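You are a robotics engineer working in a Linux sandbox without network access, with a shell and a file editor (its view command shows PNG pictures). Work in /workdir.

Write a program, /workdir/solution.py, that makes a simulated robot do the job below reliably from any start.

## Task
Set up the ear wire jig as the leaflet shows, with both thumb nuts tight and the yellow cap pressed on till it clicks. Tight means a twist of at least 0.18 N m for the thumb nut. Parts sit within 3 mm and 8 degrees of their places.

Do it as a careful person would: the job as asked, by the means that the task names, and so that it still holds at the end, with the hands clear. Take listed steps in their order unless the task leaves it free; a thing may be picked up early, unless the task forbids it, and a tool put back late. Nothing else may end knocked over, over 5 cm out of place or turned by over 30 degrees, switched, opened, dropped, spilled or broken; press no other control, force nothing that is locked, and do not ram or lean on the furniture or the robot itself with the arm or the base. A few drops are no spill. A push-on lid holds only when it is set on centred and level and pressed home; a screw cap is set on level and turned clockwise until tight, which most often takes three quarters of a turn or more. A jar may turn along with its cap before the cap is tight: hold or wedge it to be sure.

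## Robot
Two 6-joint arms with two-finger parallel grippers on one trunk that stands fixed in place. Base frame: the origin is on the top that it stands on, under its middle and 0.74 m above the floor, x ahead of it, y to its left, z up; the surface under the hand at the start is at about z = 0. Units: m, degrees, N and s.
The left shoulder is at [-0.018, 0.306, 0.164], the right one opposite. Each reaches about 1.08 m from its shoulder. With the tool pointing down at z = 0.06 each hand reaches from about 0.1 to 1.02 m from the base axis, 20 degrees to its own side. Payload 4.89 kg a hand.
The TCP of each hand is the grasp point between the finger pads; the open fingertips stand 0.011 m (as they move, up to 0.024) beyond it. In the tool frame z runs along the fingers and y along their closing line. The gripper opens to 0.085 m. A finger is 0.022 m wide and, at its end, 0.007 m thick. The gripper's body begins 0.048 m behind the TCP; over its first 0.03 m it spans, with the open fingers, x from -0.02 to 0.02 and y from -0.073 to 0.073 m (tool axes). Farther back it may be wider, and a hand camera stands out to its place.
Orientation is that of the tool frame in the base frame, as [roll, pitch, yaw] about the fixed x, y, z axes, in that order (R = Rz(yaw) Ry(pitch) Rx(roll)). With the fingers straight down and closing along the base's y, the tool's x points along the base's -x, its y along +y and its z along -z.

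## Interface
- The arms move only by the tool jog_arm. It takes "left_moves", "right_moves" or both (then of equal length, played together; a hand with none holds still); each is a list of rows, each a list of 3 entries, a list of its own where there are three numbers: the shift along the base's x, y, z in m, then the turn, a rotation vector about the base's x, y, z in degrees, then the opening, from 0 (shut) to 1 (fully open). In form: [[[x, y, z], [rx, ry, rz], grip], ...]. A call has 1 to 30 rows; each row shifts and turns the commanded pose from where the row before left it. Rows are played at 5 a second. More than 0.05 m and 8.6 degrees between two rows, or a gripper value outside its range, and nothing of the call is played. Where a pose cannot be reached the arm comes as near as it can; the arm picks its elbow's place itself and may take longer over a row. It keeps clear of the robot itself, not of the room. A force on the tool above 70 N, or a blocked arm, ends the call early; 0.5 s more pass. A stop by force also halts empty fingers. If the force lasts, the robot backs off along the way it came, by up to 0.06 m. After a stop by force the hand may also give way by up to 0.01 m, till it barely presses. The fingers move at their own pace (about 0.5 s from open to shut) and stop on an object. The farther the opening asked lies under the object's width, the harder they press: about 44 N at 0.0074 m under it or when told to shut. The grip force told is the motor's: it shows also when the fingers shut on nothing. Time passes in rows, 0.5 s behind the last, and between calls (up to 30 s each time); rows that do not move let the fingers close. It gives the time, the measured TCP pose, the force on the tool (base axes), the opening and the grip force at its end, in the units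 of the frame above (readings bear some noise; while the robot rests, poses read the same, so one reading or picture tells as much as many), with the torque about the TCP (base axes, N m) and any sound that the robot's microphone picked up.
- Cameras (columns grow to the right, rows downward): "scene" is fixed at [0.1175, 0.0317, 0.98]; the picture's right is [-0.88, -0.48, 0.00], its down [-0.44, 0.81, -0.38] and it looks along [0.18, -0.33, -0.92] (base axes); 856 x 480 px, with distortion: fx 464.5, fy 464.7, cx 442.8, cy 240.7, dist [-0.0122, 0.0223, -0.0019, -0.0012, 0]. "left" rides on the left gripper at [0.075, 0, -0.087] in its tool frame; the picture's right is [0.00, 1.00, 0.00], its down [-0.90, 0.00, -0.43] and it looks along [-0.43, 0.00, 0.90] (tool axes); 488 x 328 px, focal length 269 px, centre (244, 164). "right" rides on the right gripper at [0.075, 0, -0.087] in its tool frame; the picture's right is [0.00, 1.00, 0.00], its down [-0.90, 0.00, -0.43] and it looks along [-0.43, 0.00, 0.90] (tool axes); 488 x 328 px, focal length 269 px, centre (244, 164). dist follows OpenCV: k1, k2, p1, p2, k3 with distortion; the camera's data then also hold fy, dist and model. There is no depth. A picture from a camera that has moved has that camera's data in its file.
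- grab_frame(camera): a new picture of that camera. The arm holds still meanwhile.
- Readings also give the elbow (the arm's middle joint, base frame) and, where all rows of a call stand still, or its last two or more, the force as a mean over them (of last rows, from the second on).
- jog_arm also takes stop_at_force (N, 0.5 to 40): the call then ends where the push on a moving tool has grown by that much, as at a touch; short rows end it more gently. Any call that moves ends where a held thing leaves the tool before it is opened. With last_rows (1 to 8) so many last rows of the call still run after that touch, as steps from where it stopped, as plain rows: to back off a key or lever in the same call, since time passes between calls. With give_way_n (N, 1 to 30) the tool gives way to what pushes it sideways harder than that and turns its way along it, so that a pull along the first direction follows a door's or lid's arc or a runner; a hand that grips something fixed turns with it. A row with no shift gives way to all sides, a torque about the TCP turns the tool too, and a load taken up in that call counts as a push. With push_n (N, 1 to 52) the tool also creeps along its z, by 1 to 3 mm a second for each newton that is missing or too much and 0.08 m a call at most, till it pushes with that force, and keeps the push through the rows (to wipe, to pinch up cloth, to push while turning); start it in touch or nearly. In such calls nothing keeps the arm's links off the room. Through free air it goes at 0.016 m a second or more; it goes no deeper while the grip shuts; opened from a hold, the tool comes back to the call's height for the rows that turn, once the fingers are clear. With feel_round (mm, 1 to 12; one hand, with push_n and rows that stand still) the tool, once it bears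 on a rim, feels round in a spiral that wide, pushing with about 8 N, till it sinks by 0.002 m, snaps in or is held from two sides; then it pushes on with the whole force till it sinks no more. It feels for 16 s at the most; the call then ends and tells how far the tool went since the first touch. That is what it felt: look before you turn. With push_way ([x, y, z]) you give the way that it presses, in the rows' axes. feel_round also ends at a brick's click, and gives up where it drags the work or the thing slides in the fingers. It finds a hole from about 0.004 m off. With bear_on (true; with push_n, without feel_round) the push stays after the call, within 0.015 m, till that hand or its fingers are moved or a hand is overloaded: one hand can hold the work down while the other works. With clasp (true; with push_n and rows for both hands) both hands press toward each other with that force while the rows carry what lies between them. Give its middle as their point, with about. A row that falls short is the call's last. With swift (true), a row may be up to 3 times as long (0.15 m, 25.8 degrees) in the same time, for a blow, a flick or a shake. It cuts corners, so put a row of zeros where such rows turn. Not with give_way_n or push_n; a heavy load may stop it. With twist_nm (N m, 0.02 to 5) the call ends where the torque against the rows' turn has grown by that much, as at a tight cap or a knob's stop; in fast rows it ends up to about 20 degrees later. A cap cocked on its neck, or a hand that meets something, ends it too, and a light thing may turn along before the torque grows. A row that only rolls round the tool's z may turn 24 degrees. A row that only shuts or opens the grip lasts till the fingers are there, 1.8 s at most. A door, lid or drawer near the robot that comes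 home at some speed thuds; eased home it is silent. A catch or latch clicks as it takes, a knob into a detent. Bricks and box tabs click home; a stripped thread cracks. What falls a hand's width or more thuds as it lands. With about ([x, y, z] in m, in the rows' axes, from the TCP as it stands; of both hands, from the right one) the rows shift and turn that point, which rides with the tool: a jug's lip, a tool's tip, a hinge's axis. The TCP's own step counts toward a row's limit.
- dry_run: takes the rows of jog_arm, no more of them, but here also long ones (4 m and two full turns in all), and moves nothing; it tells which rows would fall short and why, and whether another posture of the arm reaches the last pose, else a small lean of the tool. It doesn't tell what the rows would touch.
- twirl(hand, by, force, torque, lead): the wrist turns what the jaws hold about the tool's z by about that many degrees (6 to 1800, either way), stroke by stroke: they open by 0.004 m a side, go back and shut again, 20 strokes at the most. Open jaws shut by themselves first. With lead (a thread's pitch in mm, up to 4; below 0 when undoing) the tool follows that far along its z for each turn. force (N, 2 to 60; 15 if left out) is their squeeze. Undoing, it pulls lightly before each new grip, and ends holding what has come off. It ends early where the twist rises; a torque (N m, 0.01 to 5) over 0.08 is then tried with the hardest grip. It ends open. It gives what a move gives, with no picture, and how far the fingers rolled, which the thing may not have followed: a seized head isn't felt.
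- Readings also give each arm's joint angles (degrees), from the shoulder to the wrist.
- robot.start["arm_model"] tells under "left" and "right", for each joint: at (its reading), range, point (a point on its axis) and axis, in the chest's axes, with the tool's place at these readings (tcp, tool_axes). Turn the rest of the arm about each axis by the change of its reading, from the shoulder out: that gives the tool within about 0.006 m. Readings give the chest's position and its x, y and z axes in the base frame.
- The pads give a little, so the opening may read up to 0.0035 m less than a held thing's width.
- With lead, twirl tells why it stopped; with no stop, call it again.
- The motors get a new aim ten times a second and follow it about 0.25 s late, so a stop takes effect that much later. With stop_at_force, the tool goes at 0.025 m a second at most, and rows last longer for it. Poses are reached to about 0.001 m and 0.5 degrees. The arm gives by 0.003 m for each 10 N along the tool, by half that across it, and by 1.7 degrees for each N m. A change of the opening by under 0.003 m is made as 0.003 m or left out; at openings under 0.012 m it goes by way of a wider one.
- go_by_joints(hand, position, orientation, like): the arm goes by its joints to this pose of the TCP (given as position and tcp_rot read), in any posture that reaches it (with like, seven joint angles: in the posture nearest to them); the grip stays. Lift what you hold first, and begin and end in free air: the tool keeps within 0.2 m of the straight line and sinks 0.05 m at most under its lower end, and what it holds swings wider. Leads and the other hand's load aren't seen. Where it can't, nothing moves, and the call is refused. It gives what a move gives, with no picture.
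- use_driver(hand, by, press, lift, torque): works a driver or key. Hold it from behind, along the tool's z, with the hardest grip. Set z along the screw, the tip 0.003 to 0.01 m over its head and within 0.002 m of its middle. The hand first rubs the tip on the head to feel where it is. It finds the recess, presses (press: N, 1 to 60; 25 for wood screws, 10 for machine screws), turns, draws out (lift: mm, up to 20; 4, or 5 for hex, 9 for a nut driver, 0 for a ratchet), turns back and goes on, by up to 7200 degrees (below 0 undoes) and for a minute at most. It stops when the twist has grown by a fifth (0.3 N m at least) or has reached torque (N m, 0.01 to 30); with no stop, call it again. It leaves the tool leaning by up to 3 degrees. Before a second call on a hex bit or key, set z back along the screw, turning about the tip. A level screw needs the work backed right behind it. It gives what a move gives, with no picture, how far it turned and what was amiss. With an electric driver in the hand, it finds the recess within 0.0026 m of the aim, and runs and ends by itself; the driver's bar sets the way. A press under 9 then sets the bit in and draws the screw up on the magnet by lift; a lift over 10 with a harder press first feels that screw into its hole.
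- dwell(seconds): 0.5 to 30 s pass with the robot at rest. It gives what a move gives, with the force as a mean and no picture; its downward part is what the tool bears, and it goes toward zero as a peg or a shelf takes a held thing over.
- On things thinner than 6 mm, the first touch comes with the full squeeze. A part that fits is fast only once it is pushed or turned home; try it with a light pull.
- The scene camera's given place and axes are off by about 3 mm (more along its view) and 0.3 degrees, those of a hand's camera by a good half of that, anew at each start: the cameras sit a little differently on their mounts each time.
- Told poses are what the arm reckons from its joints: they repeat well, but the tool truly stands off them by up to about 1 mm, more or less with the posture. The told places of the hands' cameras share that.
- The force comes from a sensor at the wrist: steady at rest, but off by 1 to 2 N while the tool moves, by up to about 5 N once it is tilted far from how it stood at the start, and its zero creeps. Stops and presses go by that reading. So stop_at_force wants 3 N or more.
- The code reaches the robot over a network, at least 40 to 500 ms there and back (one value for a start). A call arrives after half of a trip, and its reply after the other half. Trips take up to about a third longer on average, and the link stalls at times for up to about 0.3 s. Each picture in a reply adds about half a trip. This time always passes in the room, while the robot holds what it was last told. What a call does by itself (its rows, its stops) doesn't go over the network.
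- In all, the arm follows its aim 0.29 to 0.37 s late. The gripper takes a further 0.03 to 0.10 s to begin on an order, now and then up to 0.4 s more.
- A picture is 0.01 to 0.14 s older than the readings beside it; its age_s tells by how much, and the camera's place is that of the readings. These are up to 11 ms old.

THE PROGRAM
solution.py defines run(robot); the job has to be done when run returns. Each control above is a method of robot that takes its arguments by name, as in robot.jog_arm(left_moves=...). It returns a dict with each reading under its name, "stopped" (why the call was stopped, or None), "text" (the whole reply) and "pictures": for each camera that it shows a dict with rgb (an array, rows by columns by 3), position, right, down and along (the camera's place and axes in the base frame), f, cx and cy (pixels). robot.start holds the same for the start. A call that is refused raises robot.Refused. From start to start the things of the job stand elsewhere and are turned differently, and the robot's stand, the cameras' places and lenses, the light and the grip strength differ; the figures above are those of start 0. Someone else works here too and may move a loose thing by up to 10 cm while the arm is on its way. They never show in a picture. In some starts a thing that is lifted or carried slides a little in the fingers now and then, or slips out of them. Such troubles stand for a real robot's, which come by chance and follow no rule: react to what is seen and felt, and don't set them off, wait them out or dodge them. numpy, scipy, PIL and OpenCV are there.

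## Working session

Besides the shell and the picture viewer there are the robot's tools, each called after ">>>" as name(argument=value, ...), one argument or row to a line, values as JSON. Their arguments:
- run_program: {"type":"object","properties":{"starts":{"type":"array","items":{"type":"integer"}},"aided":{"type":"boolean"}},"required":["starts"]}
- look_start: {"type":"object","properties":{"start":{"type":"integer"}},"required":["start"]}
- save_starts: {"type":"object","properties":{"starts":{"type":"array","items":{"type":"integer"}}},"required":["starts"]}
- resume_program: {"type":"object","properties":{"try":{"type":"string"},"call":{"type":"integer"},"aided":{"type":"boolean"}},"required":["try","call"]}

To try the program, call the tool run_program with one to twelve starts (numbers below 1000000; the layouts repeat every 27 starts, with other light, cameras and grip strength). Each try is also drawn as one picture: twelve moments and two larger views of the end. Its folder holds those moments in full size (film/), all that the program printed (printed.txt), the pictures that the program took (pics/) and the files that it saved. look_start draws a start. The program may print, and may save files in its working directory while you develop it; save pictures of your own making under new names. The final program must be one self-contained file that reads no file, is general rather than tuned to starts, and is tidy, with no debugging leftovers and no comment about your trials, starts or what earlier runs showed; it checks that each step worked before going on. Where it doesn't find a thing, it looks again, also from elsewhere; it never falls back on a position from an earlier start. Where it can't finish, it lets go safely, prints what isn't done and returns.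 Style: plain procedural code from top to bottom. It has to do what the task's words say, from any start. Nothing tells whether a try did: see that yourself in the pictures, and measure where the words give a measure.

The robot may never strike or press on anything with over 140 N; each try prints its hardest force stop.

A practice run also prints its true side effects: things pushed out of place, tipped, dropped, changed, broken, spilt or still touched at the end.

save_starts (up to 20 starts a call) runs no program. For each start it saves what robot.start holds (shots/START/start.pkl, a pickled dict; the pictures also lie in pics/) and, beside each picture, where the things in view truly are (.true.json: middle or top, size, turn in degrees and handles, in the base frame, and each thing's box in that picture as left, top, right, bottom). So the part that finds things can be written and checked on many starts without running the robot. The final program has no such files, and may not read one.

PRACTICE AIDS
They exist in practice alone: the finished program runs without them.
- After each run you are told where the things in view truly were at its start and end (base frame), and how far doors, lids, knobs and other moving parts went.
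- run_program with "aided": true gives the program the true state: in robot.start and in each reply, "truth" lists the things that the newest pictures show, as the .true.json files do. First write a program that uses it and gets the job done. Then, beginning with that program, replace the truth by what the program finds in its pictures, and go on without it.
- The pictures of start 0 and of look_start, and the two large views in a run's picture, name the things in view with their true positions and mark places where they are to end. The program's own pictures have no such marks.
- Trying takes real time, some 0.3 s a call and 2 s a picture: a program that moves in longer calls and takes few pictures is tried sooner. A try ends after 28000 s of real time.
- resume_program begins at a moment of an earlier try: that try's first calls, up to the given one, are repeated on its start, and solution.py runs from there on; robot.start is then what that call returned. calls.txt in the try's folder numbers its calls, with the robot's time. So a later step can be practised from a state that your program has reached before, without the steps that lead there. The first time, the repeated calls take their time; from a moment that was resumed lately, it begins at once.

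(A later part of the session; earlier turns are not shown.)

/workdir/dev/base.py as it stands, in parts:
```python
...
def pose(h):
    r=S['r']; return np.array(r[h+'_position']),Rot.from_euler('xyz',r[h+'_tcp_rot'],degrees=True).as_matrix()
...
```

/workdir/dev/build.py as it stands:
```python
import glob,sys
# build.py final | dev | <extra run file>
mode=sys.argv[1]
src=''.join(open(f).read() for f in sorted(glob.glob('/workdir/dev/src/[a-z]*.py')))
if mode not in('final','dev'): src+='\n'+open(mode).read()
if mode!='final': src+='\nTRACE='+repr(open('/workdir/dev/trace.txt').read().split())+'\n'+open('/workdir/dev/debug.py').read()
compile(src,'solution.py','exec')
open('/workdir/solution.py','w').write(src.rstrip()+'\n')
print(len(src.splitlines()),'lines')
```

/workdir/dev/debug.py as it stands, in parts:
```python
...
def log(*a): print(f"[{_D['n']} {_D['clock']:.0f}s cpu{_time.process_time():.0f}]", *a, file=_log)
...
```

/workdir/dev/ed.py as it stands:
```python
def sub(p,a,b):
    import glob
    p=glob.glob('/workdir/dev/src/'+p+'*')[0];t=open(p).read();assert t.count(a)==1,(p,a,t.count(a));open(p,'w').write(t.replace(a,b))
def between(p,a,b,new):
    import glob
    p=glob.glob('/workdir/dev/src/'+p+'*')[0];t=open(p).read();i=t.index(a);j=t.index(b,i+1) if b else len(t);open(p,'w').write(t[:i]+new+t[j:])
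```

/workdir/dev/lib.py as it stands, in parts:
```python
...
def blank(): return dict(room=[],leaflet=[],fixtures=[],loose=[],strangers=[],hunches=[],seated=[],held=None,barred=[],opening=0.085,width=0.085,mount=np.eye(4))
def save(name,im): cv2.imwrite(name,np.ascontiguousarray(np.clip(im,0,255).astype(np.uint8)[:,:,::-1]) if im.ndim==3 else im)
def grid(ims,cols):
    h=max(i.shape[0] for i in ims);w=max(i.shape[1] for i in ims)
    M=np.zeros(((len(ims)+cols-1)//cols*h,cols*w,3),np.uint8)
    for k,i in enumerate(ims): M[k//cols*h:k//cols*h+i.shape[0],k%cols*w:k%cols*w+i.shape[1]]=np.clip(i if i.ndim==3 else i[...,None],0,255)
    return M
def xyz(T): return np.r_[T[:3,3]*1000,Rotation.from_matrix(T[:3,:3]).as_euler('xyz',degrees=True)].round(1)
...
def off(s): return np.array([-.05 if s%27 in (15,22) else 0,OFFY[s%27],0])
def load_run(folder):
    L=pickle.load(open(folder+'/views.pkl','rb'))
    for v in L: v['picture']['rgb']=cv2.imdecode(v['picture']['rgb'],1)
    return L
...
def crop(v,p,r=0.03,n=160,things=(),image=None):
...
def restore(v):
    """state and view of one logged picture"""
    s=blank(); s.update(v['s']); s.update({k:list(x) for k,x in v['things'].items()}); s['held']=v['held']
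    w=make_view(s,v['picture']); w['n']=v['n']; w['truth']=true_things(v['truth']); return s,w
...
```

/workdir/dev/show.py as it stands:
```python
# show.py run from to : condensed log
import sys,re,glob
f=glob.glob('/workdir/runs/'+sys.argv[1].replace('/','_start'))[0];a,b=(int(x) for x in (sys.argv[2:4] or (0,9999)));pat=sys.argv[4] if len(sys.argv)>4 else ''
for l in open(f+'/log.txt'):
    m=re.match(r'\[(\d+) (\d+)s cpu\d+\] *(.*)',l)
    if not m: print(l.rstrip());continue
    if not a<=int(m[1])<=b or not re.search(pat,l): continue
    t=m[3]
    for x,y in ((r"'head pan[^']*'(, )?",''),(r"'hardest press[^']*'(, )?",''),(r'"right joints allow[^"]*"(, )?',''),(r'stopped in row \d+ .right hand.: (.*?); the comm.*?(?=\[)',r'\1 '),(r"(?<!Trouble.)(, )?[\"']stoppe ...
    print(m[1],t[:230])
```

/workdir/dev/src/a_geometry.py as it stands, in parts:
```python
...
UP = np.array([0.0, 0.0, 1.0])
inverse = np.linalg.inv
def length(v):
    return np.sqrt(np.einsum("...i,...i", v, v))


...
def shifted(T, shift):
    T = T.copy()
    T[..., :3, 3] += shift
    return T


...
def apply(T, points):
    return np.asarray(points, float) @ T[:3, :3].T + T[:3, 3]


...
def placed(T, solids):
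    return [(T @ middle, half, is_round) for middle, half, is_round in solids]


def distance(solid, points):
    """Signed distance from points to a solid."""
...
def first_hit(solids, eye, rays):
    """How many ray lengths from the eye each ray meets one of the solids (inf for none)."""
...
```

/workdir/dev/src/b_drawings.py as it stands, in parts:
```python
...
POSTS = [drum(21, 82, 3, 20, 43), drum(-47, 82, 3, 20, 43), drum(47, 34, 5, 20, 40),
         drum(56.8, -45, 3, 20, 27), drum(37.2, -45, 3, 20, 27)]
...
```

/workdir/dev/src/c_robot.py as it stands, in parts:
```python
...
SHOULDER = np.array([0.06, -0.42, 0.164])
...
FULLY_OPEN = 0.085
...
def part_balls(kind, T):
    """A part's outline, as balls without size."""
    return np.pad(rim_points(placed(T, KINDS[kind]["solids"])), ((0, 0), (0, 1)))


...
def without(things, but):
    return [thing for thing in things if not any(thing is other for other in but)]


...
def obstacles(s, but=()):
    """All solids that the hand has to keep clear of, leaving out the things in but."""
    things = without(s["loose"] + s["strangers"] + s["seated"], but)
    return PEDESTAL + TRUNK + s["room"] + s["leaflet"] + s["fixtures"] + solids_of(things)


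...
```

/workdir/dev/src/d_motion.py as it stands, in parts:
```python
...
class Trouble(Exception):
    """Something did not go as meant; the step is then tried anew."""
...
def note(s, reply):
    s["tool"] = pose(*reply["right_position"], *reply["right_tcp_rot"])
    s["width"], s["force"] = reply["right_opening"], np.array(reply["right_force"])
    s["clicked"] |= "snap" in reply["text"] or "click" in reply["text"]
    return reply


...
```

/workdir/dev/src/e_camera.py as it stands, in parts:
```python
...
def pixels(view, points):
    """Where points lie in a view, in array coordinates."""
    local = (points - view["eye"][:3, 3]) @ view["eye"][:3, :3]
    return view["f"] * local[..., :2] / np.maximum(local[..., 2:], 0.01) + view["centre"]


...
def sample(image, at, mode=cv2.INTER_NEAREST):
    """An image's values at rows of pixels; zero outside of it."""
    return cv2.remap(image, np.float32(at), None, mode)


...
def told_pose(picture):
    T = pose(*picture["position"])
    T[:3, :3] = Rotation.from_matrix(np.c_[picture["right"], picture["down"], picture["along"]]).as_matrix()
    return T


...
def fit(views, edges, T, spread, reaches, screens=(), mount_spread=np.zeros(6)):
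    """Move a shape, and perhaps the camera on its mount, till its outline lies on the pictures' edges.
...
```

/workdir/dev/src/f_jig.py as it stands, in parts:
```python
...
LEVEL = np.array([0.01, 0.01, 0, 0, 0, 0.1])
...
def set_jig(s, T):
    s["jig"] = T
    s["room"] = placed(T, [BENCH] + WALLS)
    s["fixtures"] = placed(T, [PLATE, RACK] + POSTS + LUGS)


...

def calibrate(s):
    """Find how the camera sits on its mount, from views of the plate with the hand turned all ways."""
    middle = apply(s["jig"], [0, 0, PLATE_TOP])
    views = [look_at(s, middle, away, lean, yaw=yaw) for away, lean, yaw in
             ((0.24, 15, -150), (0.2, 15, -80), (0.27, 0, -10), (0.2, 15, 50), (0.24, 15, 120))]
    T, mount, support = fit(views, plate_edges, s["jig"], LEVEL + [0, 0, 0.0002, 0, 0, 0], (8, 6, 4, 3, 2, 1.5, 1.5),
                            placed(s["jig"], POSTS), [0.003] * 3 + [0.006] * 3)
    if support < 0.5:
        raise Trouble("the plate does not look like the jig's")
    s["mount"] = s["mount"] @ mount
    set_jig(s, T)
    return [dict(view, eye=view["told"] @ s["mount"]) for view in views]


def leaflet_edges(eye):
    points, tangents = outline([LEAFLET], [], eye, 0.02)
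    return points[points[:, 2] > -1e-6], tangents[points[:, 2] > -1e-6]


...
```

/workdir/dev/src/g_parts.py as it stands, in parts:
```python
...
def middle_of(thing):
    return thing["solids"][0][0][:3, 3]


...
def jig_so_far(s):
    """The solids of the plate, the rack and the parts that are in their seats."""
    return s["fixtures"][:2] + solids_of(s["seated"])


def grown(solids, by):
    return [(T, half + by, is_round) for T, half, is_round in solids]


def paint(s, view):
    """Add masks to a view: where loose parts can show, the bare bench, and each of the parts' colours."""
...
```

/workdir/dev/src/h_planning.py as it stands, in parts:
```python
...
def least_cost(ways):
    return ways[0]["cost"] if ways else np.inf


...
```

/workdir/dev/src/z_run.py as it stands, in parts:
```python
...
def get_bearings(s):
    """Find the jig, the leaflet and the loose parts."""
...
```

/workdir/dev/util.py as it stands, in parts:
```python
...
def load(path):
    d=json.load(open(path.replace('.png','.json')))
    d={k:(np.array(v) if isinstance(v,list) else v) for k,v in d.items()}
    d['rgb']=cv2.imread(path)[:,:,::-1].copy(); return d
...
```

```bash
cd /workdir && export OMP_NUM_THREADS=1; cat > dev/cal_check.py <<'E'
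exec(open('/workdir/dev/lib.py').read())
import re
for f in sorted(glob.glob('/workdir/runs/01[4-9]_*')+glob.glob('/workdir/runs/02*_*')):
    n=int(f.split('start')[1]); t=open(f+'/log.txt').read() if os.path.exists(f+'/log.txt') else ''
    m=re.search(r"do_step \['wire guide', \[([-\d., ]+)\]",t); sc=[float(x) for x in re.findall(r"\] find .*'score': ([\d.]+)",t)]
    if m: print(f[-12:],(np.array(eval(m[1]))[[0,1,5]]-np.r_[(np.array([.3173,-.198])+off(n)[:2])*1000,0]).round(1),np.round(np.median(sc),2))
E
python dev/cal_check.py
```

```text
/014_start54 [-0.2  0.2  0. ] 0.78
/014_start56 [ 0.1  0.3 -0. ] 0.86
/014_start73 [ 0.2 -0.1 -0.1] 0.84
016_start100 [-0.2  1.  -0.2] 0.83
016_start101 [0.1 0.3 0.1] 0.88
016_start103 [ 0.2  0.3 -0.2] 0.78
016_start104 [-0.3  0.1 -0. ] 0.82
016_start107 [ 0.   0.  -0.2] 0.83
/016_start81 [-0.3  0.1 -0. ] 0.87
/016_start82 [ 0.1  1.  -0.2] 0.84
/016_start85 [ 0.1  0.4 -0.2] 0.81
/016_start93 [-0.2  0.2  0. ] 0.86
/016_start94 [0.9 0.8 0. ] 0.85
/016_start96 [-0.4  0.2  0.1] 0.85
017_start103 [ 0.1  0.1 -0.1] 0.82
017_start110 [-0.2  0.2  0. ] 0.79
017_start111 [0.5 0.3 0. ] 0.81
017_start113 [-0.3  0.1  0.2] 0.87
017_start114 [0.5 0.2 0. ] 0.87
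017_start115 [-0.6 -0.4  0.2] 0.85
017_start116 [0.3 0.2 0.1] 0.85
017_start117 [-0.3  0.4 -0. ] 0.86
017_start118 [-0.5 -0.1  0.1] 0.89
017_start119 [ 0.2  0.6 -0.1] 0.88
021_start103 [ 0.3  0.1 -0.2] 0.85
021_start110 [-0.3  0.1  0.1] 0.81
021_start111 [0.7 0.2 0. ] 0.85
021_start149 [-1.2  0.4  0.1] 0.8
021_start151 [-0.7  0.1  0.2] 0.87
021_start152 [-1.6  1.   0.1] 0.73
021_start153 [ 0.   0.2 -0.1] 0.87
021_start156 [-0.3  0.5 -0.1] 0.82
021_start159 [ 0.1  0.  -0.1] 0.87
021_start160 [-0.2  0.4 -0.2] 0.83
```

```bash
cd /workdir && export OMP_NUM_THREADS=1; cat > dev/only_cal.py <<'E'
def run(robot):
    s = dict(robot=robot, room=[], leaflet=[], fixtures=[], loose=[], strangers=[], hunches=[], seated=[], barred=[],
             held=None, clicked=False, opening=FULLY_OPEN, mount=np.eye(4), turns=itertools.count())
    note(s, robot.start)
    s["aim"], s["camera"] = s["tool"], inverse(s["tool"]) @ told_pose(robot.start["pictures"]["right"])
    get_bearings(s)
    print(xyz(s['jig']), xyz(s['mount']))
E
python dev/build.py dev/only_cal.py; cat > dev/t_cal.py <<'E'
# calibration from the logged views: t_cal.py folder...
exec(open('/workdir/dev/lib.py').read())
for f in sys.argv[1:]:
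    L=load_run(f);n=int(f.split('start')[1]);i=[k for k,v in enumerate(L) if v['s']['leaflet']][0]
    s,_=restore(L[i]);V=[restore(v)[1] for v in L[i:i+5]];J=np.array([.3303,-.280,0])+off(n)
    T=s['jig'];mount=np.eye(4);print(f[-12:],'first',(xyz(T)-np.r_[J*1000,0,0,0]).round(1),V[0]['f'],V[0]['centre'])
    for rep in range(3):
        T,m,sup=fit([dict(v,eye=v['told']@mount) for v in V],plate_edges,T,LEVEL+[0,0,.0002,0,0,0],(8,6,4,3,2,1.5,1.5),placed(T,POSTS),[.003]*3+[.006]*3);mount=mount@m
        print('   ',(xyz(T)-np.r_[J*1000,0,0,0]).round(1),Rotation.from_matrix(mount[:3,:3]).as_rotvec(degrees=True).round(2),(mount[:3,3]*1000).round(1),round(sup,2))
E
python dev/t_cal.py runs/021_start149 runs/021_start151 runs/021_start159 runs/021_start111
```

```text
1777 lines
021_start149 first [-4.4  1.2  0.   0.   0.   0. ] 268.9 [243.5 163.5]
    [-1.1  0.5  0.   0.   0.   0.1] [-0.12  0.01  0.04] [-0.9  1.4  4.6] 0.92
    [-1.1  0.5 -0.   0.   0.   0. ] [-0.12  0.01  0.07] [-0.9  1.3  4.6] 0.92
    [-1.1  0.5 -0.   0.   0.   0. ] [-0.12  0.01  0.09] [-0.9  1.3  4.6] 0.92
021_start151 first [-1.9  0.8  0.   0.   0.   0.3] 268.9 [243.5 163.5]
    [-0.4  0.2 -0.   0.   0.   0.2] [-0.01 -0.04  0.06] [-1.   0.5 -0.3] 0.94
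    [-0.4  0.2 -0.   0.   0.   0.2] [-0.01 -0.04  0.1 ] [-1.1  0.5 -0.3] 0.94
    [-0.4  0.2 -0.   0.   0.   0.2] [-0.01 -0.04  0.14] [-1.1  0.5 -0.3] 0.94
021_start159 first [-0.3 -0.1  0.   0.   0.  -0.1] 268.9 [243.5 163.5]
    [ 0.   0.   0.   0.   0.  -0.1] [ 0.24  0.09 -0.03] [-1.5  1.4  2.4] 0.93
    [ 0.  0.  0.  0.  0. -0.] [ 0.25  0.1  -0.08] [-1.5  1.4  2.4] 0.93
    [0. 0. 0. 0. 0. 0.] [ 0.26  0.11 -0.12] [-1.5  1.5  2.4] 0.94
021_start111 first [-0.9 -0.6  0.   0.   0.  -0. ] 268.9 [243.5 163.5]
    [0.7 0.2 0.1 0.  0.  0. ] [-0.05  0.13 -0.07] [-0.2  0.7  0.9] 0.96
    [0.7 0.2 0.1 0.  0.  0.1] [-0.04  0.14 -0.13] [-0.3  0.7  0.9] 0.96
    [0.7 0.2 0.1 0.  0.  0.1] [-0.04  0.15 -0.18] [-0.2  0.8  0.8] 0.96
```

>>> run_program(
  starts=[152],
  aided=true,
)

```text
start 152: the program ran to its end; ended at 61 s after 48 calls; force stops 0; side effects: none; picture: runs/022_start152/film.png
truly, at the start (base frame, m): large former middle [0.455, -0.83, 0.017], turned -3.0 degrees; stop peg middle [0.482, -0.516, 0.017], turned -85.0 degrees; stop peg middle [0.063, -0.642, 0.017], turned 8.0 degrees; stop peg middle [0.218, -0.595, 0.017], turned 24.0 degrees; wire guide middle [0.433, -0.203, 0.006], turned 156.0 degrees; bending lever middle [0.443, -0.481, 0.013], turned -92.0 degrees; nylon roller middle [0.458, -0.317, 0.007], turned 112.0 degrees; thumb nut middle [0.396, -0.305, 0.008], turned -46.0 degrees; thumb nut middle [0.194, -0.53, 0.008], turned 152.0 degrees; pivot cap middle [0.136, -0.304, 0.008], turned -6.0 degrees; ladybird head middle [0.427, -0.075, 0.006], turned -90.0 degrees; right wing case middle [0.312, -0.063, 0.006], turned -90.0 degrees; ladybird collar middle [0.426, 0.03, 0.006], turned -90.0 degrees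; ladybird eye middle [0.491, -0.044, 0.007], turned 90.0 degrees; ladybird eye middle [0.491, -0.094, 0.007], turned 90.0 degrees; left wing case middle [0.312, 0.033, 0.006], turned -90.0 degrees
truly, at the end (base frame, m): stop peg middle [0.063, -0.642, 0.017], turned 8.0 degrees; stop peg middle [0.218, -0.595, 0.017], turned 24.0 degrees; wire guide middle [0.433, -0.203, 0.006], turned 156.0 degrees; bending lever middle [0.443, -0.481, 0.013], turned -92.0 degrees; nylon roller middle [0.458, -0.317, 0.007], turned 112.0 degrees; thumb nut middle [0.396, -0.305, 0.008], turned -46.0 degrees; thumb nut middle [0.194, -0.53, 0.008], turned 152.0 degrees; pivot cap middle [0.136, -0.304, 0.008], turned -6.0 degrees; right wing case middle [0.312, -0.063, 0.006], turned -90.0 degrees; ladybird head middle [0.427, -0.075, 0.006], turned -90.0 degrees; left wing case middle [0.312, 0.033, 0.006], turned -90.0 degrees; ladybird eye middle [0.491, -0.094, 0.007], turned 90.0 degrees; ladybird collar middle [0.426, 0.03, 0.006], turned -90.0 degrees; ladybird eye middle [0.491, -0.044, 0.007], turned 90.0 degrees; ladybird spot middle [0.491, 0.008, 0.007], turned 90.0 degrees; ladybird leg middle [0.444, 0.508, 0.005], turned 0.0 degrees
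[330.4, -479.6, -0.2, 0.0, 0.0, -0.2] [-2.3, 3.8, 1.4, 0.2, -0.2, 0.2]
```

```bash
cd /workdir && export OMP_NUM_THREADS=1; python dev/t_cal.py runs/022_start152; python dev/show.py 021/152 0 26 | cut -c1-110 ; python dev/show.py 022/152 0 26 | cut -c1-110; python dev/show.py 021/152 50 66 | cut -c1-200
```

```text
022_start152 first [-2.8  4.2  0.   0.   0.  -0.1] 268.9 [243.5 163.5]
    [ 0.1  0.4 -0.2  0.   0.  -0.2] [ 0.18 -0.21  0.21] [-2.3  3.8  1.4] 0.97
    [ 0.1  0.4 -0.3  0.   0.  -0.4] [ 0.19 -0.23  0.37] [-2.3  3.8  1.6] 0.97
    [ 0.   0.4 -0.5  0.   0.  -0.5] [ 0.18 -0.25  0.5 ] [-2.4  3.7  1.7] 0.97
1 dwell 0 {seconds: .5} [.204 -.7964 .3485] [-180 0 -180] F [.1 .1 0] w .0851 0 
2 j 0  [.2041 -.7963 .3484] [-180 0 -180] F [.2 -.1 0] w .0851 .1  ["left joints allow a turn about the tools 
3 j 3  [.2041 -.796 .4198] [-180 0 -180] F [.3 .2 -.3] w .0851 .1 
5 j 14  [.3297 -.4197 .4001] [180 -11.8 180] F [.7 -.1 -.1] w .0851 0 
8 j 8  [.3783 -.4758 .3374] [-180 20.7 -179.9] F [1 .9 .5] w .0851 .1 
11 j 26  [.326 -.4972 .1577] [-172.7 -5.8 28.6] F [0 -.5 .9] w .0851 0 
14 j 12  [.327 -.4928 .1217] [-179.8 -3.9 90.1] F [.4 0 .6] w .0851 .1 
17 j 17  [.3695 -.4761 .1828] [179.9 -18.8 -180] F [.1 -.1 -.1] w .0851 0 
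20 j 12  [.3605 -.4608 .1159] [167 -11.3 -116.7] F [.5 .2 .4] w .0851 .1 
23 j 12  [.3413 -.4392 .1547] [166.9 -10.8 -56.6] F [1.3 .7 -.4] w .0851 .1 
26 j 12  [.386 -.1787 .2031] [179.9 -19 -.1] F [.8 -.6 .3] w .0851 .1 
1 dwell 0 {seconds: .5} [.204 -.7964 .3485] [-180 0 -180] F [.2 0 .1] w .0851 0 
2 j 0  [.2041 -.7964 .3483] [-180 0 -180] F [.3 -.2 0] w .0851 .1  ["left joints allow a turn about the tools 
3 j 3  [.204 -.796 .4198] [-180 0 -180] F [.2 -.1 -.6] w .0851 0 
5 j 14  [.3292 -.4204 .4] [-179.9 -12 -180] F [.8 -.4 0] w .0851 0 
8 j 8  [.3782 -.4763 .3371] [-179.9 20.9 -179.8] F [.5 -.1 .9] w .0851 0 
11 j 26  [.3262 -.497 .1588] [-172.4 -5.9 28.2] F [.5 -.3 .1] w .0851 .1 
14 j 12  [.327 -.4931 .1216] [179.7 -3.9 90] F [.1 -.1 -.2] w .0851 0 
17 j 17  [.3697 -.4751 .1834] [179.7 -18.9 179.9] F [.8 .2 -.7] w .0851 0 
20 j 12  [.3608 -.4604 .1157] [167 -11.2 -116.4] F [.3 .1 .1] w .0851 .2 
23 j 12  [.3419 -.4388 .1538] [166.7 -10.8 -56.6] F [1.1 .9 -.8] w .0851 0 
26 j 12  [.3892 -.1799 .203] [179.9 -18.9 .1] F [.3 -.1 .1] w .0851 .1 
50 j 9  [.4133 -.2256 .124] [166.6 5.3 151.8] F [.2 -.4 .4] w .0851 .1 
53 j 20  [.4336 -.2195 .1266] [179.9 9.2 -90.1] F [-.3 -.3 .6] w .0851 .2 
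54 find [wire guide]  -> {wire guide [432.6 -201.3 .2 0 0 65.5] score: .8346}
57 j 7  [.4332 -.201 .083] [-179.9 -.2 -114.4] F [.3 .4 .4] w .034 0 
59 j 2  [.43 -.2019 .0575] [-179.9 -.2 -114.4] F [.2 .4 -.1] w .034 .1 
60 j 9 {saf: 5} [.4302 -.2022 .0273] [-179.9 -.1 -114.4] F [.2 0 .4] w .034 .1 
60 feel_down [[430.5 -202.5 27.4 180 -0 -114.5] 0 5]  -> -.0001
61 j 1  [.4301 -.2022 .0273] [-179.9 -.1 -114.4] F [.4 -.6 .3] w .0241 20.7 
62 j 6 {saf: 30} [.4302 -.2019 .0572] [-179.9 -.2 -114.4] F [.8 .3 -.1] w .0139 .1 the held thing left the tool [
62 !! take Trouble(the wire guide did not come along)
63 dwell 0 {seconds: 2} [.4302 -.2019 .0571] [-179.9 -.2 -114.4] F [.7 .6 .2] w .0139 0 
64 j 6  [.4298 -.2023 .1127] [-179.9 -.1 -114.4] F [.4 .5 .2] w .0139 0 
66 j 5  [.4221 -.2162 .1259] [-179.9 9.2 -119.9] F [.1 -.1 -.1] w .0139 0 
```

```bash
cd /workdir && export OMP_NUM_THREADS=1; cat > dev/t_cal2.py <<'E'
# is the calibration's fit robust to its start?
exec(open('/workdir/dev/lib.py').read())
rng=np.random.default_rng(0)
f=sys.argv[1];L=load_run(f);n=int(f.split('start')[1]);i=[k for k,v in enumerate(L) if v['s']['leaflet']][0]
s,_=restore(L[i]);V=[restore(v)[1] for v in L[i:i+5]];J=np.array([.3303,-.280,0])+off(n)
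for k in range(8):
    T=shifted(s['jig'],np.r_[rng.normal(size=2)*.0012,0]);mount=np.eye(4);o=[]
    for rep in range(2):
        t0=time.time();T,m,sup=fit([dict(v,eye=v['told']@mount) for v in V],plate_edges,T,LEVEL+[0,0,.0002,0,0,0],(8,6,4,3,2,1.5,1.5),placed(T,POSTS),[.003]*3+[.006]*3);mount=mount@m
        o+=[(xyz(T)-np.r_[J*1000,0,0,0]).round(1)[[0,1,5]],Rotation.from_matrix(mount[:3,:3]).as_rotvec(degrees=True).round(2),(mount[:3,3]*1000).round(1),round(sup,2)]
    print(*o,round(time.time()-t0,1))
E
python dev/t_cal2.py runs/022_start152
```

```text
[ 0.1  0.4 -0.2] [ 0.18 -0.21  0.2 ] [-2.3  3.8  1.4] 0.97 [ 0.1  0.4 -0.4] [ 0.19 -0.23  0.37] [-2.3  3.8  1.6] 0.97 0.1
[ 0.1  0.4 -0.2] [ 0.18 -0.21  0.2 ] [-2.3  3.8  1.4] 0.97 [ 0.1  0.4 -0.4] [ 0.19 -0.23  0.37] [-2.3  3.8  1.6] 0.97 0.1
[-2.8  0.9 -0. ] [ 1.17 -1.16 -0.21] [3.9 5.9 1.4] 0.51 [ 0.1  0.4 -0.2] [ 0.27 -0.27  0.13] [-2.   4.2  1.5] 0.97 0.1
[ 0.1  0.4 -0.2] [ 0.18 -0.21  0.2 ] [-2.3  3.8  1.4] 0.97 [ 0.1  0.4 -0.4] [ 0.19 -0.23  0.37] [-2.3  3.8  1.6] 0.97 0.1
[-0.6  0.5  0.1] [ 0.42 -0.46 -0.2 ] [-0.4  4.5  1.3] 0.72 [ 0.1  0.5 -0.1] [ 0.23 -0.22  0.08] [-2.2  4.   1.4] 0.97 0.1
[-2.7  0.8 -0.1] [ 1.11 -1.12 -0.2 ] [3.6 5.8 1.3] 0.5 [ 0.1  0.4 -0.2] [ 0.27 -0.27  0.13] [-2.   4.2  1.5] 0.97 0.1
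[-3.6  1.3 -0.1] [ 1.69 -1.39 -0.31] [5.5 7.7 1.8] 0.48 [-0.3  0.6  0.4] [ 0.56 -0.37 -0.42] [-0.9  5.3  1.4] 0.75 0.1
[-3.3  1.1 -0.1] [ 1.48 -1.27 -0.26] [4.7 6.8 1.5] 0.48 [ 0.1  0.5 -0.1] [ 0.3  -0.27  0.09] [-2.   4.3  1.5] 0.97 0.1
```

```bash
cd /workdir && export OMP_NUM_THREADS=1; cat > /tmp/e.py <<'E'
exec(open('/workdir/dev/ed.py').read())
between('f_','    T, mount, support = fit(views, plate_edges, s["jig"], LEVEL + [0, 0, 0.0002','def leaflet_edges','''    s["mount"], T = best_mount(views, s["jig"])
    set_jig(s, T)
    return [dict(view, eye=view["told"] @ s["mount"]) for view in views]


''')
sub('f_','def calibrate(s):','''def best_mount(views, jig):
    """The camera's offset on its mount and the jig's pose that suit the views best, of fits from many guesses."""
    fits = []
    for x, y, right, down in sorted(itertools.product((0, -0.004, 0.004), repeat=4), key=np.linalg.norm):
        guess = pose(right, down)
        T, mount, support = fit([dict(view, eye=view["told"] @ guess) for view in views], plate_edges,
                                shifted(jig, [x, y, 0]), LEVEL + [0, 0, 0.0002, 0, 0, 0], (8, 6, 4, 3, 2, 1.5, 1.5),
                                placed(jig, POSTS), [0.003] * 3 + [0.006] * 3)
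        fits.append((support, guess @ mount, T))
        if support > 0.9:
            break
    support, mount, T = max(fits, key=lambda each: each[0])
    if support < 0.6:
        raise Trouble("the plate does not look like the jig's")
    return mount, T


def calibrate(s):''')
E
python /tmp/e.py; cat > dev/t_cal2.py <<'E'
# is the calibration's fit robust to its start?
exec(open('/workdir/dev/lib.py').read())
from multiprocessing import Pool
_fit=fit;SUP=[]
def fit(*a,**k):
    r=_fit(*a,**k);SUP.append(r[2]);return r
def one(f):
    rng=np.random.default_rng(0)
    L=load_run(f);n=int(f.split('start')[1]);i=[k for k,v in enumerate(L) if v['s']['leaflet']][0]
    s,_=restore(L[i]);V=[restore(v)[1] for v in L[i:i+5]];J=np.array([.3303,-.280,0])+off(n);R=[];N=[];S=[]
    for k in range(6):
        SUP.clear();m,T=best_mount(V,shifted(s['jig'],np.r_[rng.normal(size=2)*.002,0]));R.append((xyz(T)-np.r_[J*1000,0,0,0])[[0,1,5]]);N.append(len(SUP));S.append(max(SUP))
    return f[-12:],np.mean(R,0).round(1),np.ptp(R,axis=0).round(1),max(N),round(min(S),2),(m[:3,3]*1000).round(1)
F=[f[:-10] for f in sorted(glob.glob('/workdir/runs/01[4-9]_*/views.pkl')+glob.glob('/workdir/runs/02*_*/views.pkl'))]
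for r in Pool(2).imap(one,F): print(*r)
E
python dev/t_cal2.py
```

```text
multiprocessing.pool.RemoteTraceback: 
"""
Traceback (most recent call last):
  File "/workdir/dev/t_cal2.py", line 10, in one
    s,_=restore(L[i]);V=[restore(v)[1] for v in L[i:i+5]];J=np.array([.3303,-.280,0])+off(n);R=[];N=[];S=[]
        ~~~~~~~^^^^^^
  File "<string>", line 51, in restore
  File "/workdir/dev/src/e_camera.py", line 45, in make_view
    view = dict(told=told, eye=told @ s["mount"], f=picture["f"], tool=told @ inverse(s["camera"]),
                                                                                      ~^^^^^^^^^^
KeyError: 'camera'
"""

The above exception was the direct cause of the following exception:

Traceback (most recent call last):
  File "/workdir/dev/t_cal2.py", line 15, in <module>
    for r in Pool(2).imap(one,F): print(*r)
             ~~~~~~~~~~~~^^^^^^^
KeyError: 'camera'
```

```bash
cd /workdir && export OMP_NUM_THREADS=1; sed -i "s|    for v in L: v\['picture'\]\['rgb'\]=cv2.imdecode(v\['picture'\]\['rgb'\],1)|    for v in L: v['picture']['rgb']=cv2.imdecode(v['picture']['rgb'],1); v['s'].setdefault('camera',inverse(L[0]['s']['tool'])@told_pose(L[0]['picture']))|" dev/lib.py; python dev/t_cal2.py 2>&1 | tail -50
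```

```text
/014_start54 [-0.2  0.2  0. ] [0.1 0.  0. ] 2 0.9 [-2.1 -0.1  3.3]
/014_start56 [0.1 0.3 0. ] [0. 0. 0.] 1 0.96 [-0.9  0.4 -4.1]
/014_start73 [ 0.1 -0.1 -0.1] [0. 0. 0.] 1 0.94 [-1.4  0.5 -0.2]
multiprocessing.pool.RemoteTraceback: 
"""
Traceback (most recent call last):
  File "/workdir/dev/t_cal2.py", line 9, in one
    L=load_run(f);n=int(f.split('start')[1]);i=[k for k,v in enumerate(L) if v['s']['leaflet']][0]
                                               ~~~~~~~~~~~~~~~~~~~~~~~~~~~~~~~~~~~~~~~~~~~~~~~~^^^
IndexError: list index out of range
"""

The above exception was the direct cause of the following exception:

Traceback (most recent call last):
  File "/workdir/dev/t_cal2.py", line 15, in <module>
    for r in Pool(2).imap(one,F): print(*r)
             ~~~~~~~~~~~~^^^^^^^
IndexError: list index out of range
```

```bash
cd /workdir && export OMP_NUM_THREADS=1; sed -i "s|01\[4-9\]_|01[67]_|" dev/t_cal2.py; python dev/t_cal2.py 2>&1 | tail -50 | awk '{printf "%s\n",$0}' | cut -c1-90
```

```text
016_start100 [-0.5  1.  -0.2] [0. 0. 0.] 1 0.94 [-1.3  0.1 -3.2]
016_start101 [0.1 0.3 0.1] [0. 0. 0.] 1 0.96 [-4.4 -0.1 -0.4]
016_start103 [-0.1  0.3 -0.2] [0. 0. 0.] 1 0.96 [-4.   0.7 -1.8]
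016_start104 [-0.4  0.1  0. ] [0. 0. 0.] 1 0.9 [-2.2  1.2 -0.1]
016_start107 [-0.3  0.  -0.2] [0. 0. 0.] 81 0.85 [-0.8 -0.7  1.8]
/016_start81 [-0.3  0.1  0. ] [0. 0. 0.] 1 0.98 [-1.3 -0.3 -0.6]
/016_start82 [-0.1  0.9 -0.2] [0. 0. 0.] 1 0.95 [-0.7  1.1 -2.6]
/016_start85 [-0.2  0.4 -0.2] [0. 0. 0.] 1 0.94 [-1.8  1.2  0.4]
/016_start93 [-0.2  0.2  0. ] [0. 0. 0.] 1 0.92 [-0.7  1.2  1.3]
/016_start94 [0.9 0.8 0. ] [0. 0. 0.] 1 0.97 [-3.2  0.4 -1.9]
/016_start96 [-0.3  0.2  0.1] [0. 0. 0.] 1 0.97 [-1.9  1.9  1.3]
017_start103 [ 0.   0.1 -0.1] [0. 0. 0.] 1 0.96 [-4.3  1.  -1.6]
017_start113 [0.  0.1 0.2] [0. 0. 0.] 1 0.95 [ 1.   0.5 -2.9]
017_start114 [0.5 0.3 0. ] [0. 0. 0.] 1 0.94 [-2.   0.7  3.3]
017_start115 [-0.3 -0.3  0.2] [0. 0. 0.] 1 0.93 [-0.3  0.2  1.7]
017_start117 [-0.4  0.4  0. ] [0. 0. 0.] 1 0.98 [-1.3  0.7 -1.8]
017_start118 [-0.4 -0.1  0.1] [0. 0. 0.] 1 0.97 [0.1 0.8 0. ]
017_start119 [ 0.1  0.5 -0.1] [0. 0. 0.] 1 0.96 [-1.3 -0.8  1. ]
020_start122 [-0.3 -0.1  0.2] [0. 0. 0.] 81 0.86 [-1.6  1.5 -0.2]
020_start124 [-0.6 -0.1  0.1] [0. 0. 0.] 1 0.95 [-2.9  0.1 -1.6]
020_start125 [0.3 1.  0.1] [0. 0. 0.] 1 0.96 [-0.5  0.4 -0.4]
020_start126 [ 0.2  0.1 -0.2] [0. 0. 0.] 1 0.95 [-0.5  1.3  0.8]
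020_start129 [-0.7  0.7  0. ] [0. 0. 0.] 1 0.91 [-0.7 -1.  -3.3]
020_start132 [-0.1 -0.1 -0.1] [0. 0. 0.] 1 0.95 [-0.2  0.7 -2.5]
020_start133 [-0.1  0.2 -0.2] [0. 0. 0.] 1 0.98 [-1.2 -0.2 -3.6]
021_start103 [ 0.   0.1 -0.2] [0. 0. 0.] 1 0.95 [-4.4  1.1 -1.6]
021_start110 [-0.2  0.1  0.1] [0. 0. 0.] 1 0.93 [-1.3 -0.5 -1.7]
021_start111 [0.7 0.2 0. ] [0. 0. 0.] 1 0.96 [-0.2  0.7  0.9]
021_start149 [-1.1  0.5  0.1] [0. 0. 0.] 1 0.92 [-0.9  1.4  4.6]
021_start151 [-0.4  0.2  0.2] [0. 0. 0.] 1 0.94 [-1.   0.5 -0.3]
021_start153 [-0.1  0.2 -0.1] [0. 0. 0.] 1 0.96 [-1.4  0.8  1.1]
021_start156 [-0.5  0.4 -0.1] [0. 0. 0.] 1 0.97 [-1.4  0.3 -0.9]
021_start159 [ 0.   0.  -0.1] [0. 0. 0.] 1 0.93 [-1.5  1.4  2.4]
021_start160 [-0.5  0.3 -0.2] [0. 0. 0.] 1 0.94 [-1.8 -0.7  0.1]
022_start152 [ 0.1  0.4 -0.2] [0. 0. 0.] 3 0.97 [-2.3  3.9  1.4]
```

```bash
cd /workdir && export OMP_NUM_THREADS=1; python dev/t_reach.py '[11,13,15,19,21,33,47,96,104,124,39,30,65]'
```

```text
11 3 thumb nut [-178, -113, 13, 143, 90, 0] False ['FAIL'] 2
15 25 large former [-160, 28, 17, -124, 90, 0] True ['FAIL'] 4
13 24 stop peg [-77, -164, 6, 68, 90, 0] True ['FAIL'] 7
19 15 pivot cap [-145, -97, 11, -99, 90, 0] True ['FAIL'] 3
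33 23 pivot cap [-89, -36, 11, -18, 90, 0] False ['FAIL'] 4
21 8 stop peg [-163, 5, 6, 105, 90, 0] False ['FAIL'] 6
47 2 stop peg [-150, 123, 6, -168, 90, 0] False ['FAIL'] 6
96 22 stop peg [-117, 178, 6, 113, 90, 0] False ['FAIL'] 7
104 18 stop peg [-117, -85, 6, -78, 90, 0] False ['FAIL'] 8
124 23 stop peg [-112, 21, 6, 22, 90, 0] False ['FAIL'] 9
30 2 thumb nut [112, -64, 15, 180, 0, 52] False ['FAIL'] 2
39 26 nylon roller [-29, 52, 30, -49, 90, 0] True ['FAIL'] 5
65 4 wire guide [-90, 154, 12, 180, 0, 135] True ['FAIL'] 10
Counter({'FAIL': 13}) cpu [ 6.   8.8 10. ]
```

```bash
cd /workdir && export OMP_NUM_THREADS=1; cat runs/021_*/log.txt runs/017_*/log.txt | grep -o "heard[^']*" | sort | uniq -c; cat > /tmp/d.py <<'E'
src=open('/workdir/dev/t_reach.py').read().split("ids=eval")[0]
exec(src)
_w=ways_to_take
def ways_to_take(s,thing,goals,solids,spare=2):
    r=_w(s,thing,goals,solids,spare);print(xyz(thing['pose']),len(goals),spare,round(least_cost(r),1));return r
print(one(int(sys.argv[1])))
E
python /tmp/d.py 30
```

```text
     18 heard: snap
[ 441.9 -643.7   15.   180.     0.    51.9] 24 2 inf
[ 110.  -879.8    0.     0.     0.     0. ] 24 0 5.6
[ 441.9 -643.7   15.   180.     0.    51.9] 12 2 inf
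[ 104.  -879.8   12.6   -0.    90.     0. ] 36 0 inf
[ 104.8 -882.8   12.6  -30.    90.     0. ] 36 0 7.7
[ 107.  -884.9   12.6  -60.    90.     0. ] 36 0 7.4
[ 110.  -885.7   12.6  -90.    90.     0. ] 36 0 7.5
[ 113.  -884.9   12.6 -120.    90.     0. ] 36 0 9.8
[ 115.1 -882.8   12.6 -150.    90.     0. ] 36 0 7.8
[ 115.9 -879.8   12.6 -180.    90.     0. ] 36 0 inf
[ 115.1 -876.8   12.6  150.    90.     0. ] 36 0 inf
[ 113.  -874.6   12.6  120.    90.     0. ] 36 0 inf
[ 110.  -873.8   12.6   90.    90.     0. ] 36 0 inf
[ 107.  -874.6   12.6   60.    90.     0. ] 36 0 inf
[ 104.8 -876.8   12.6   30.    90.     0. ] 36 0 inf
[ 441.9 -643.7   15.   180.     0.    51.9] 6 2 inf
[ 441.9 -643.7   15.   180.     0.    51.9] 8 2 inf
(30, 2, 'thumb nut', [112, -64, 15, 180, 0, 52], False, ['FAIL'], 3)
```

```bash
cd /workdir && export OMP_NUM_THREADS=1; cat > /tmp/e.py <<'E'
exec(open('/workdir/dev/ed.py').read())
between('h_','def resting_places','    rim = part_balls(kind, T)[:, :3]','''def handiness(spots, solids):
    """A score for spots on the bench: with room round them and above them, and not too near the arm's base."""
    low, high = (np.min([distance(solid, spots + up * UP) for solid in solids], axis=0) for up in (0, 0.25))
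    return np.minimum(low, 0.09) + 0.2 * np.minimum(high, 0.22) + 0.3 * np.minimum(length(spots - SHOULDER), 0.45)


def resting_places(s, kind, T, solids):
    """Poses for a part, tilted as in T and turned all ways, on a handy spot of the bench."""
    spots = apply(s["jig"], np.mgrid[-0.22:0.15:0.01, -0.3:0.31:0.01, 0:1].reshape(3, -1).T)
    spot = spots[handiness(spots, without(solids, s["room"][:1])).argmax()]
''')
E
python /tmp/e.py; python /tmp/d.py 30 | tail -12; cat > /tmp/d2.py <<'E'
exec(open('/workdir/dev/lib.py').read())
TR=pickle.load(open('/workdir/dev/truth27.pkl','rb'))
for lay in (0,1,8,13,10,2,22,15):
    s=dict(blank(),**TR[lay][0]);set_jig(s,s['jig']);o=[]
    for loose in ([],s['loose']):
        s['loose']=loose;o.append(xyz(inverse(s['jig'])@resting_places(s,'thumb nut',pose(),obstacles(s))[0])[:2])
    print(lay,o,len(s['loose']),len(s['strangers']))
E
python /tmp/d2.py
```

```text
[ 453.5 -285.3   12.6 -120.    90.     0. ] 36 0 6.7
[ 455.7 -283.1   12.6 -150.    90.     0. ] 36 0 6.7
[ 456.5 -280.1   12.6 -180.    90.     0. ] 36 0 6.7
[ 455.7 -277.1   12.6  150.    90.     0. ] 36 0 6.7
[ 453.5 -275.    12.6  120.    90.     0. ] 36 0 6.7
[ 450.6 -274.2   12.6   90.    90.     0. ] 36 0 6.7
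[ 447.6 -275.    12.6   60.    90.     0. ] 36 0 6.7
[ 445.4 -277.1   12.6   30.    90.     0. ] 36 0 6.7
[ 441.9 -643.7   15.   180.     0.    51.9] 24 2 8.2
[ 441.9 -643.7   15.   180.     0.    51.9] 24 2 8.2
[ 453.5 -285.3   12.6   90.    30.  -150. ] 24 2 6.7
(30, 2, 'thumb nut', [112, -64, 15, 180, 0, 52], False, [10.7, 6.7], 3)
0 [array([-80., 240.]), array([-80., 240.])] 0 0
1 [array([-80., 290.]), array([-80., 290.])] 0 0
8 [array([-20., 300.]), array([-20., 300.])] 0 0
13 [array([ 40., 300.]), array([ 40., 300.])] 0 0
10 [array([ 80., 300.]), array([ 80., 300.])] 0 0
2 [array([120., 300.]), array([120., 300.])] 0 0
22 [array([140., 300.]), array([140., 300.])] 0 0
15 [array([ 30., 300.]), array([ 30., 300.])] 0 0
```

```bash
cd /workdir && export OMP_NUM_THREADS=1; cat > /tmp/d3.py <<'E'
exec(open('/workdir/dev/lib.py').read())
def dark(s,t,v):
    eye=v['eye'][:3,3];body=t['solids'][:1]
    spots=middle_of(t)+np.mgrid[-1:1:30j,-1:1:30j].T@(np.linalg.svd([middle_of(t)-eye])[2][1:]*.012)
    d=first_hit(grown(body,-.001),eye,spots-eye);ins=(d<np.inf)&(first_hit(jig_so_far(s),eye,spots-eye)>d)&(sample(v['free'],pixels(v,spots))>0)
    if ins.sum()<60: return None
    c=sample((v['image']+2)/s['bench colour'],pixels(v,spots))[ins]
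    return np.median(c,0)
ims=[]
for f in sorted(glob.glob('/workdir/runs/021_*/views.pkl')):
    L=load_run(f[:-10]);real=[];ph=[]
    for v in L[10:]:
        if v['held']: continue
        s,w=restore(v);s['bench colour']=np.ones(3);paint(s,w)
        if w['bare'].sum()<10000: continue
        tr=[t['centre'] for t in w['truth'] if t['name']=='stop peg']
        for t in s['loose']:
            if t['kind']=='stop peg' and length(middle_of(t)-w['eye'][:3,3])<.24 and length(middle_of(t)-s['jig'][:3,3])<.36 and t['score']>.55:
                d=dark(s,t,w)
                if d is None: continue
                ok=any(length(np.array(c)-middle_of(t))<.012 for c in tr)
                (real if ok else ph).append(d)
                if not ok and t['score']>.64 and len(ims)<16 and v['n']%2: ims.append(crop(w,middle_of(t),things=[t]))
    print(f[-22:-10],len(real),np.percentile(np.mean(real,1),[10,50,90,100]).round(2),np.median(real,0).round(2),len(ph),*( [np.percentile(np.mean(ph,1),[0,10,50,90]).round(2),np.median(ph,0).round(2)] if ph else []))
save('/workdir/dev/x.png',grid(ims,8))
E
python /tmp/d3.py
```

```text
021_start103 38 [0.14 0.18 0.28 0.4 ] [0.17 0.17 0.2 ] 2 [0.35 0.37 0.43 0.5 ] [0.45 0.43 0.42]
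021_start110 14 [0.14 0.2  0.25 0.32] [0.19 0.19 0.22] 0
021_start111 25 [0.13 0.18 0.31 0.34] [0.18 0.18 0.19] 2 [0.5  0.52 0.6  0.68] [0.73 0.64 0.44]
021_start149 16 [0.14 0.19 0.24 0.24] [0.19 0.19 0.21] 1 [1.07 1.07 1.07 1.07] [1.06 1.06 1.09]
021_start151 12 [0.12 0.15 0.3  0.36] [0.15 0.15 0.15] 3 [0.35 0.39 0.57 1.07] [0.61 0.54 0.55]
021_start153 7 [0.13 0.22 0.27 0.29] [0.22 0.22 0.21] 2 [0.25 0.26 0.3  0.34] [0.32 0.29 0.28]
021_start156 70 [0.13 0.16 0.26 0.5 ] [0.16 0.15 0.17] 13 [0.25 0.25 0.38 0.54] [0.4  0.37 0.36]
021_start159 21 [0.13 0.16 0.26 0.27] [0.16 0.16 0.17] 2 [0.73 0.75 0.84 0.92] [0.8  0.82 0.89]
021_start160 13 [0.14 0.18 0.29 0.33] [0.17 0.17 0.19] 0
```

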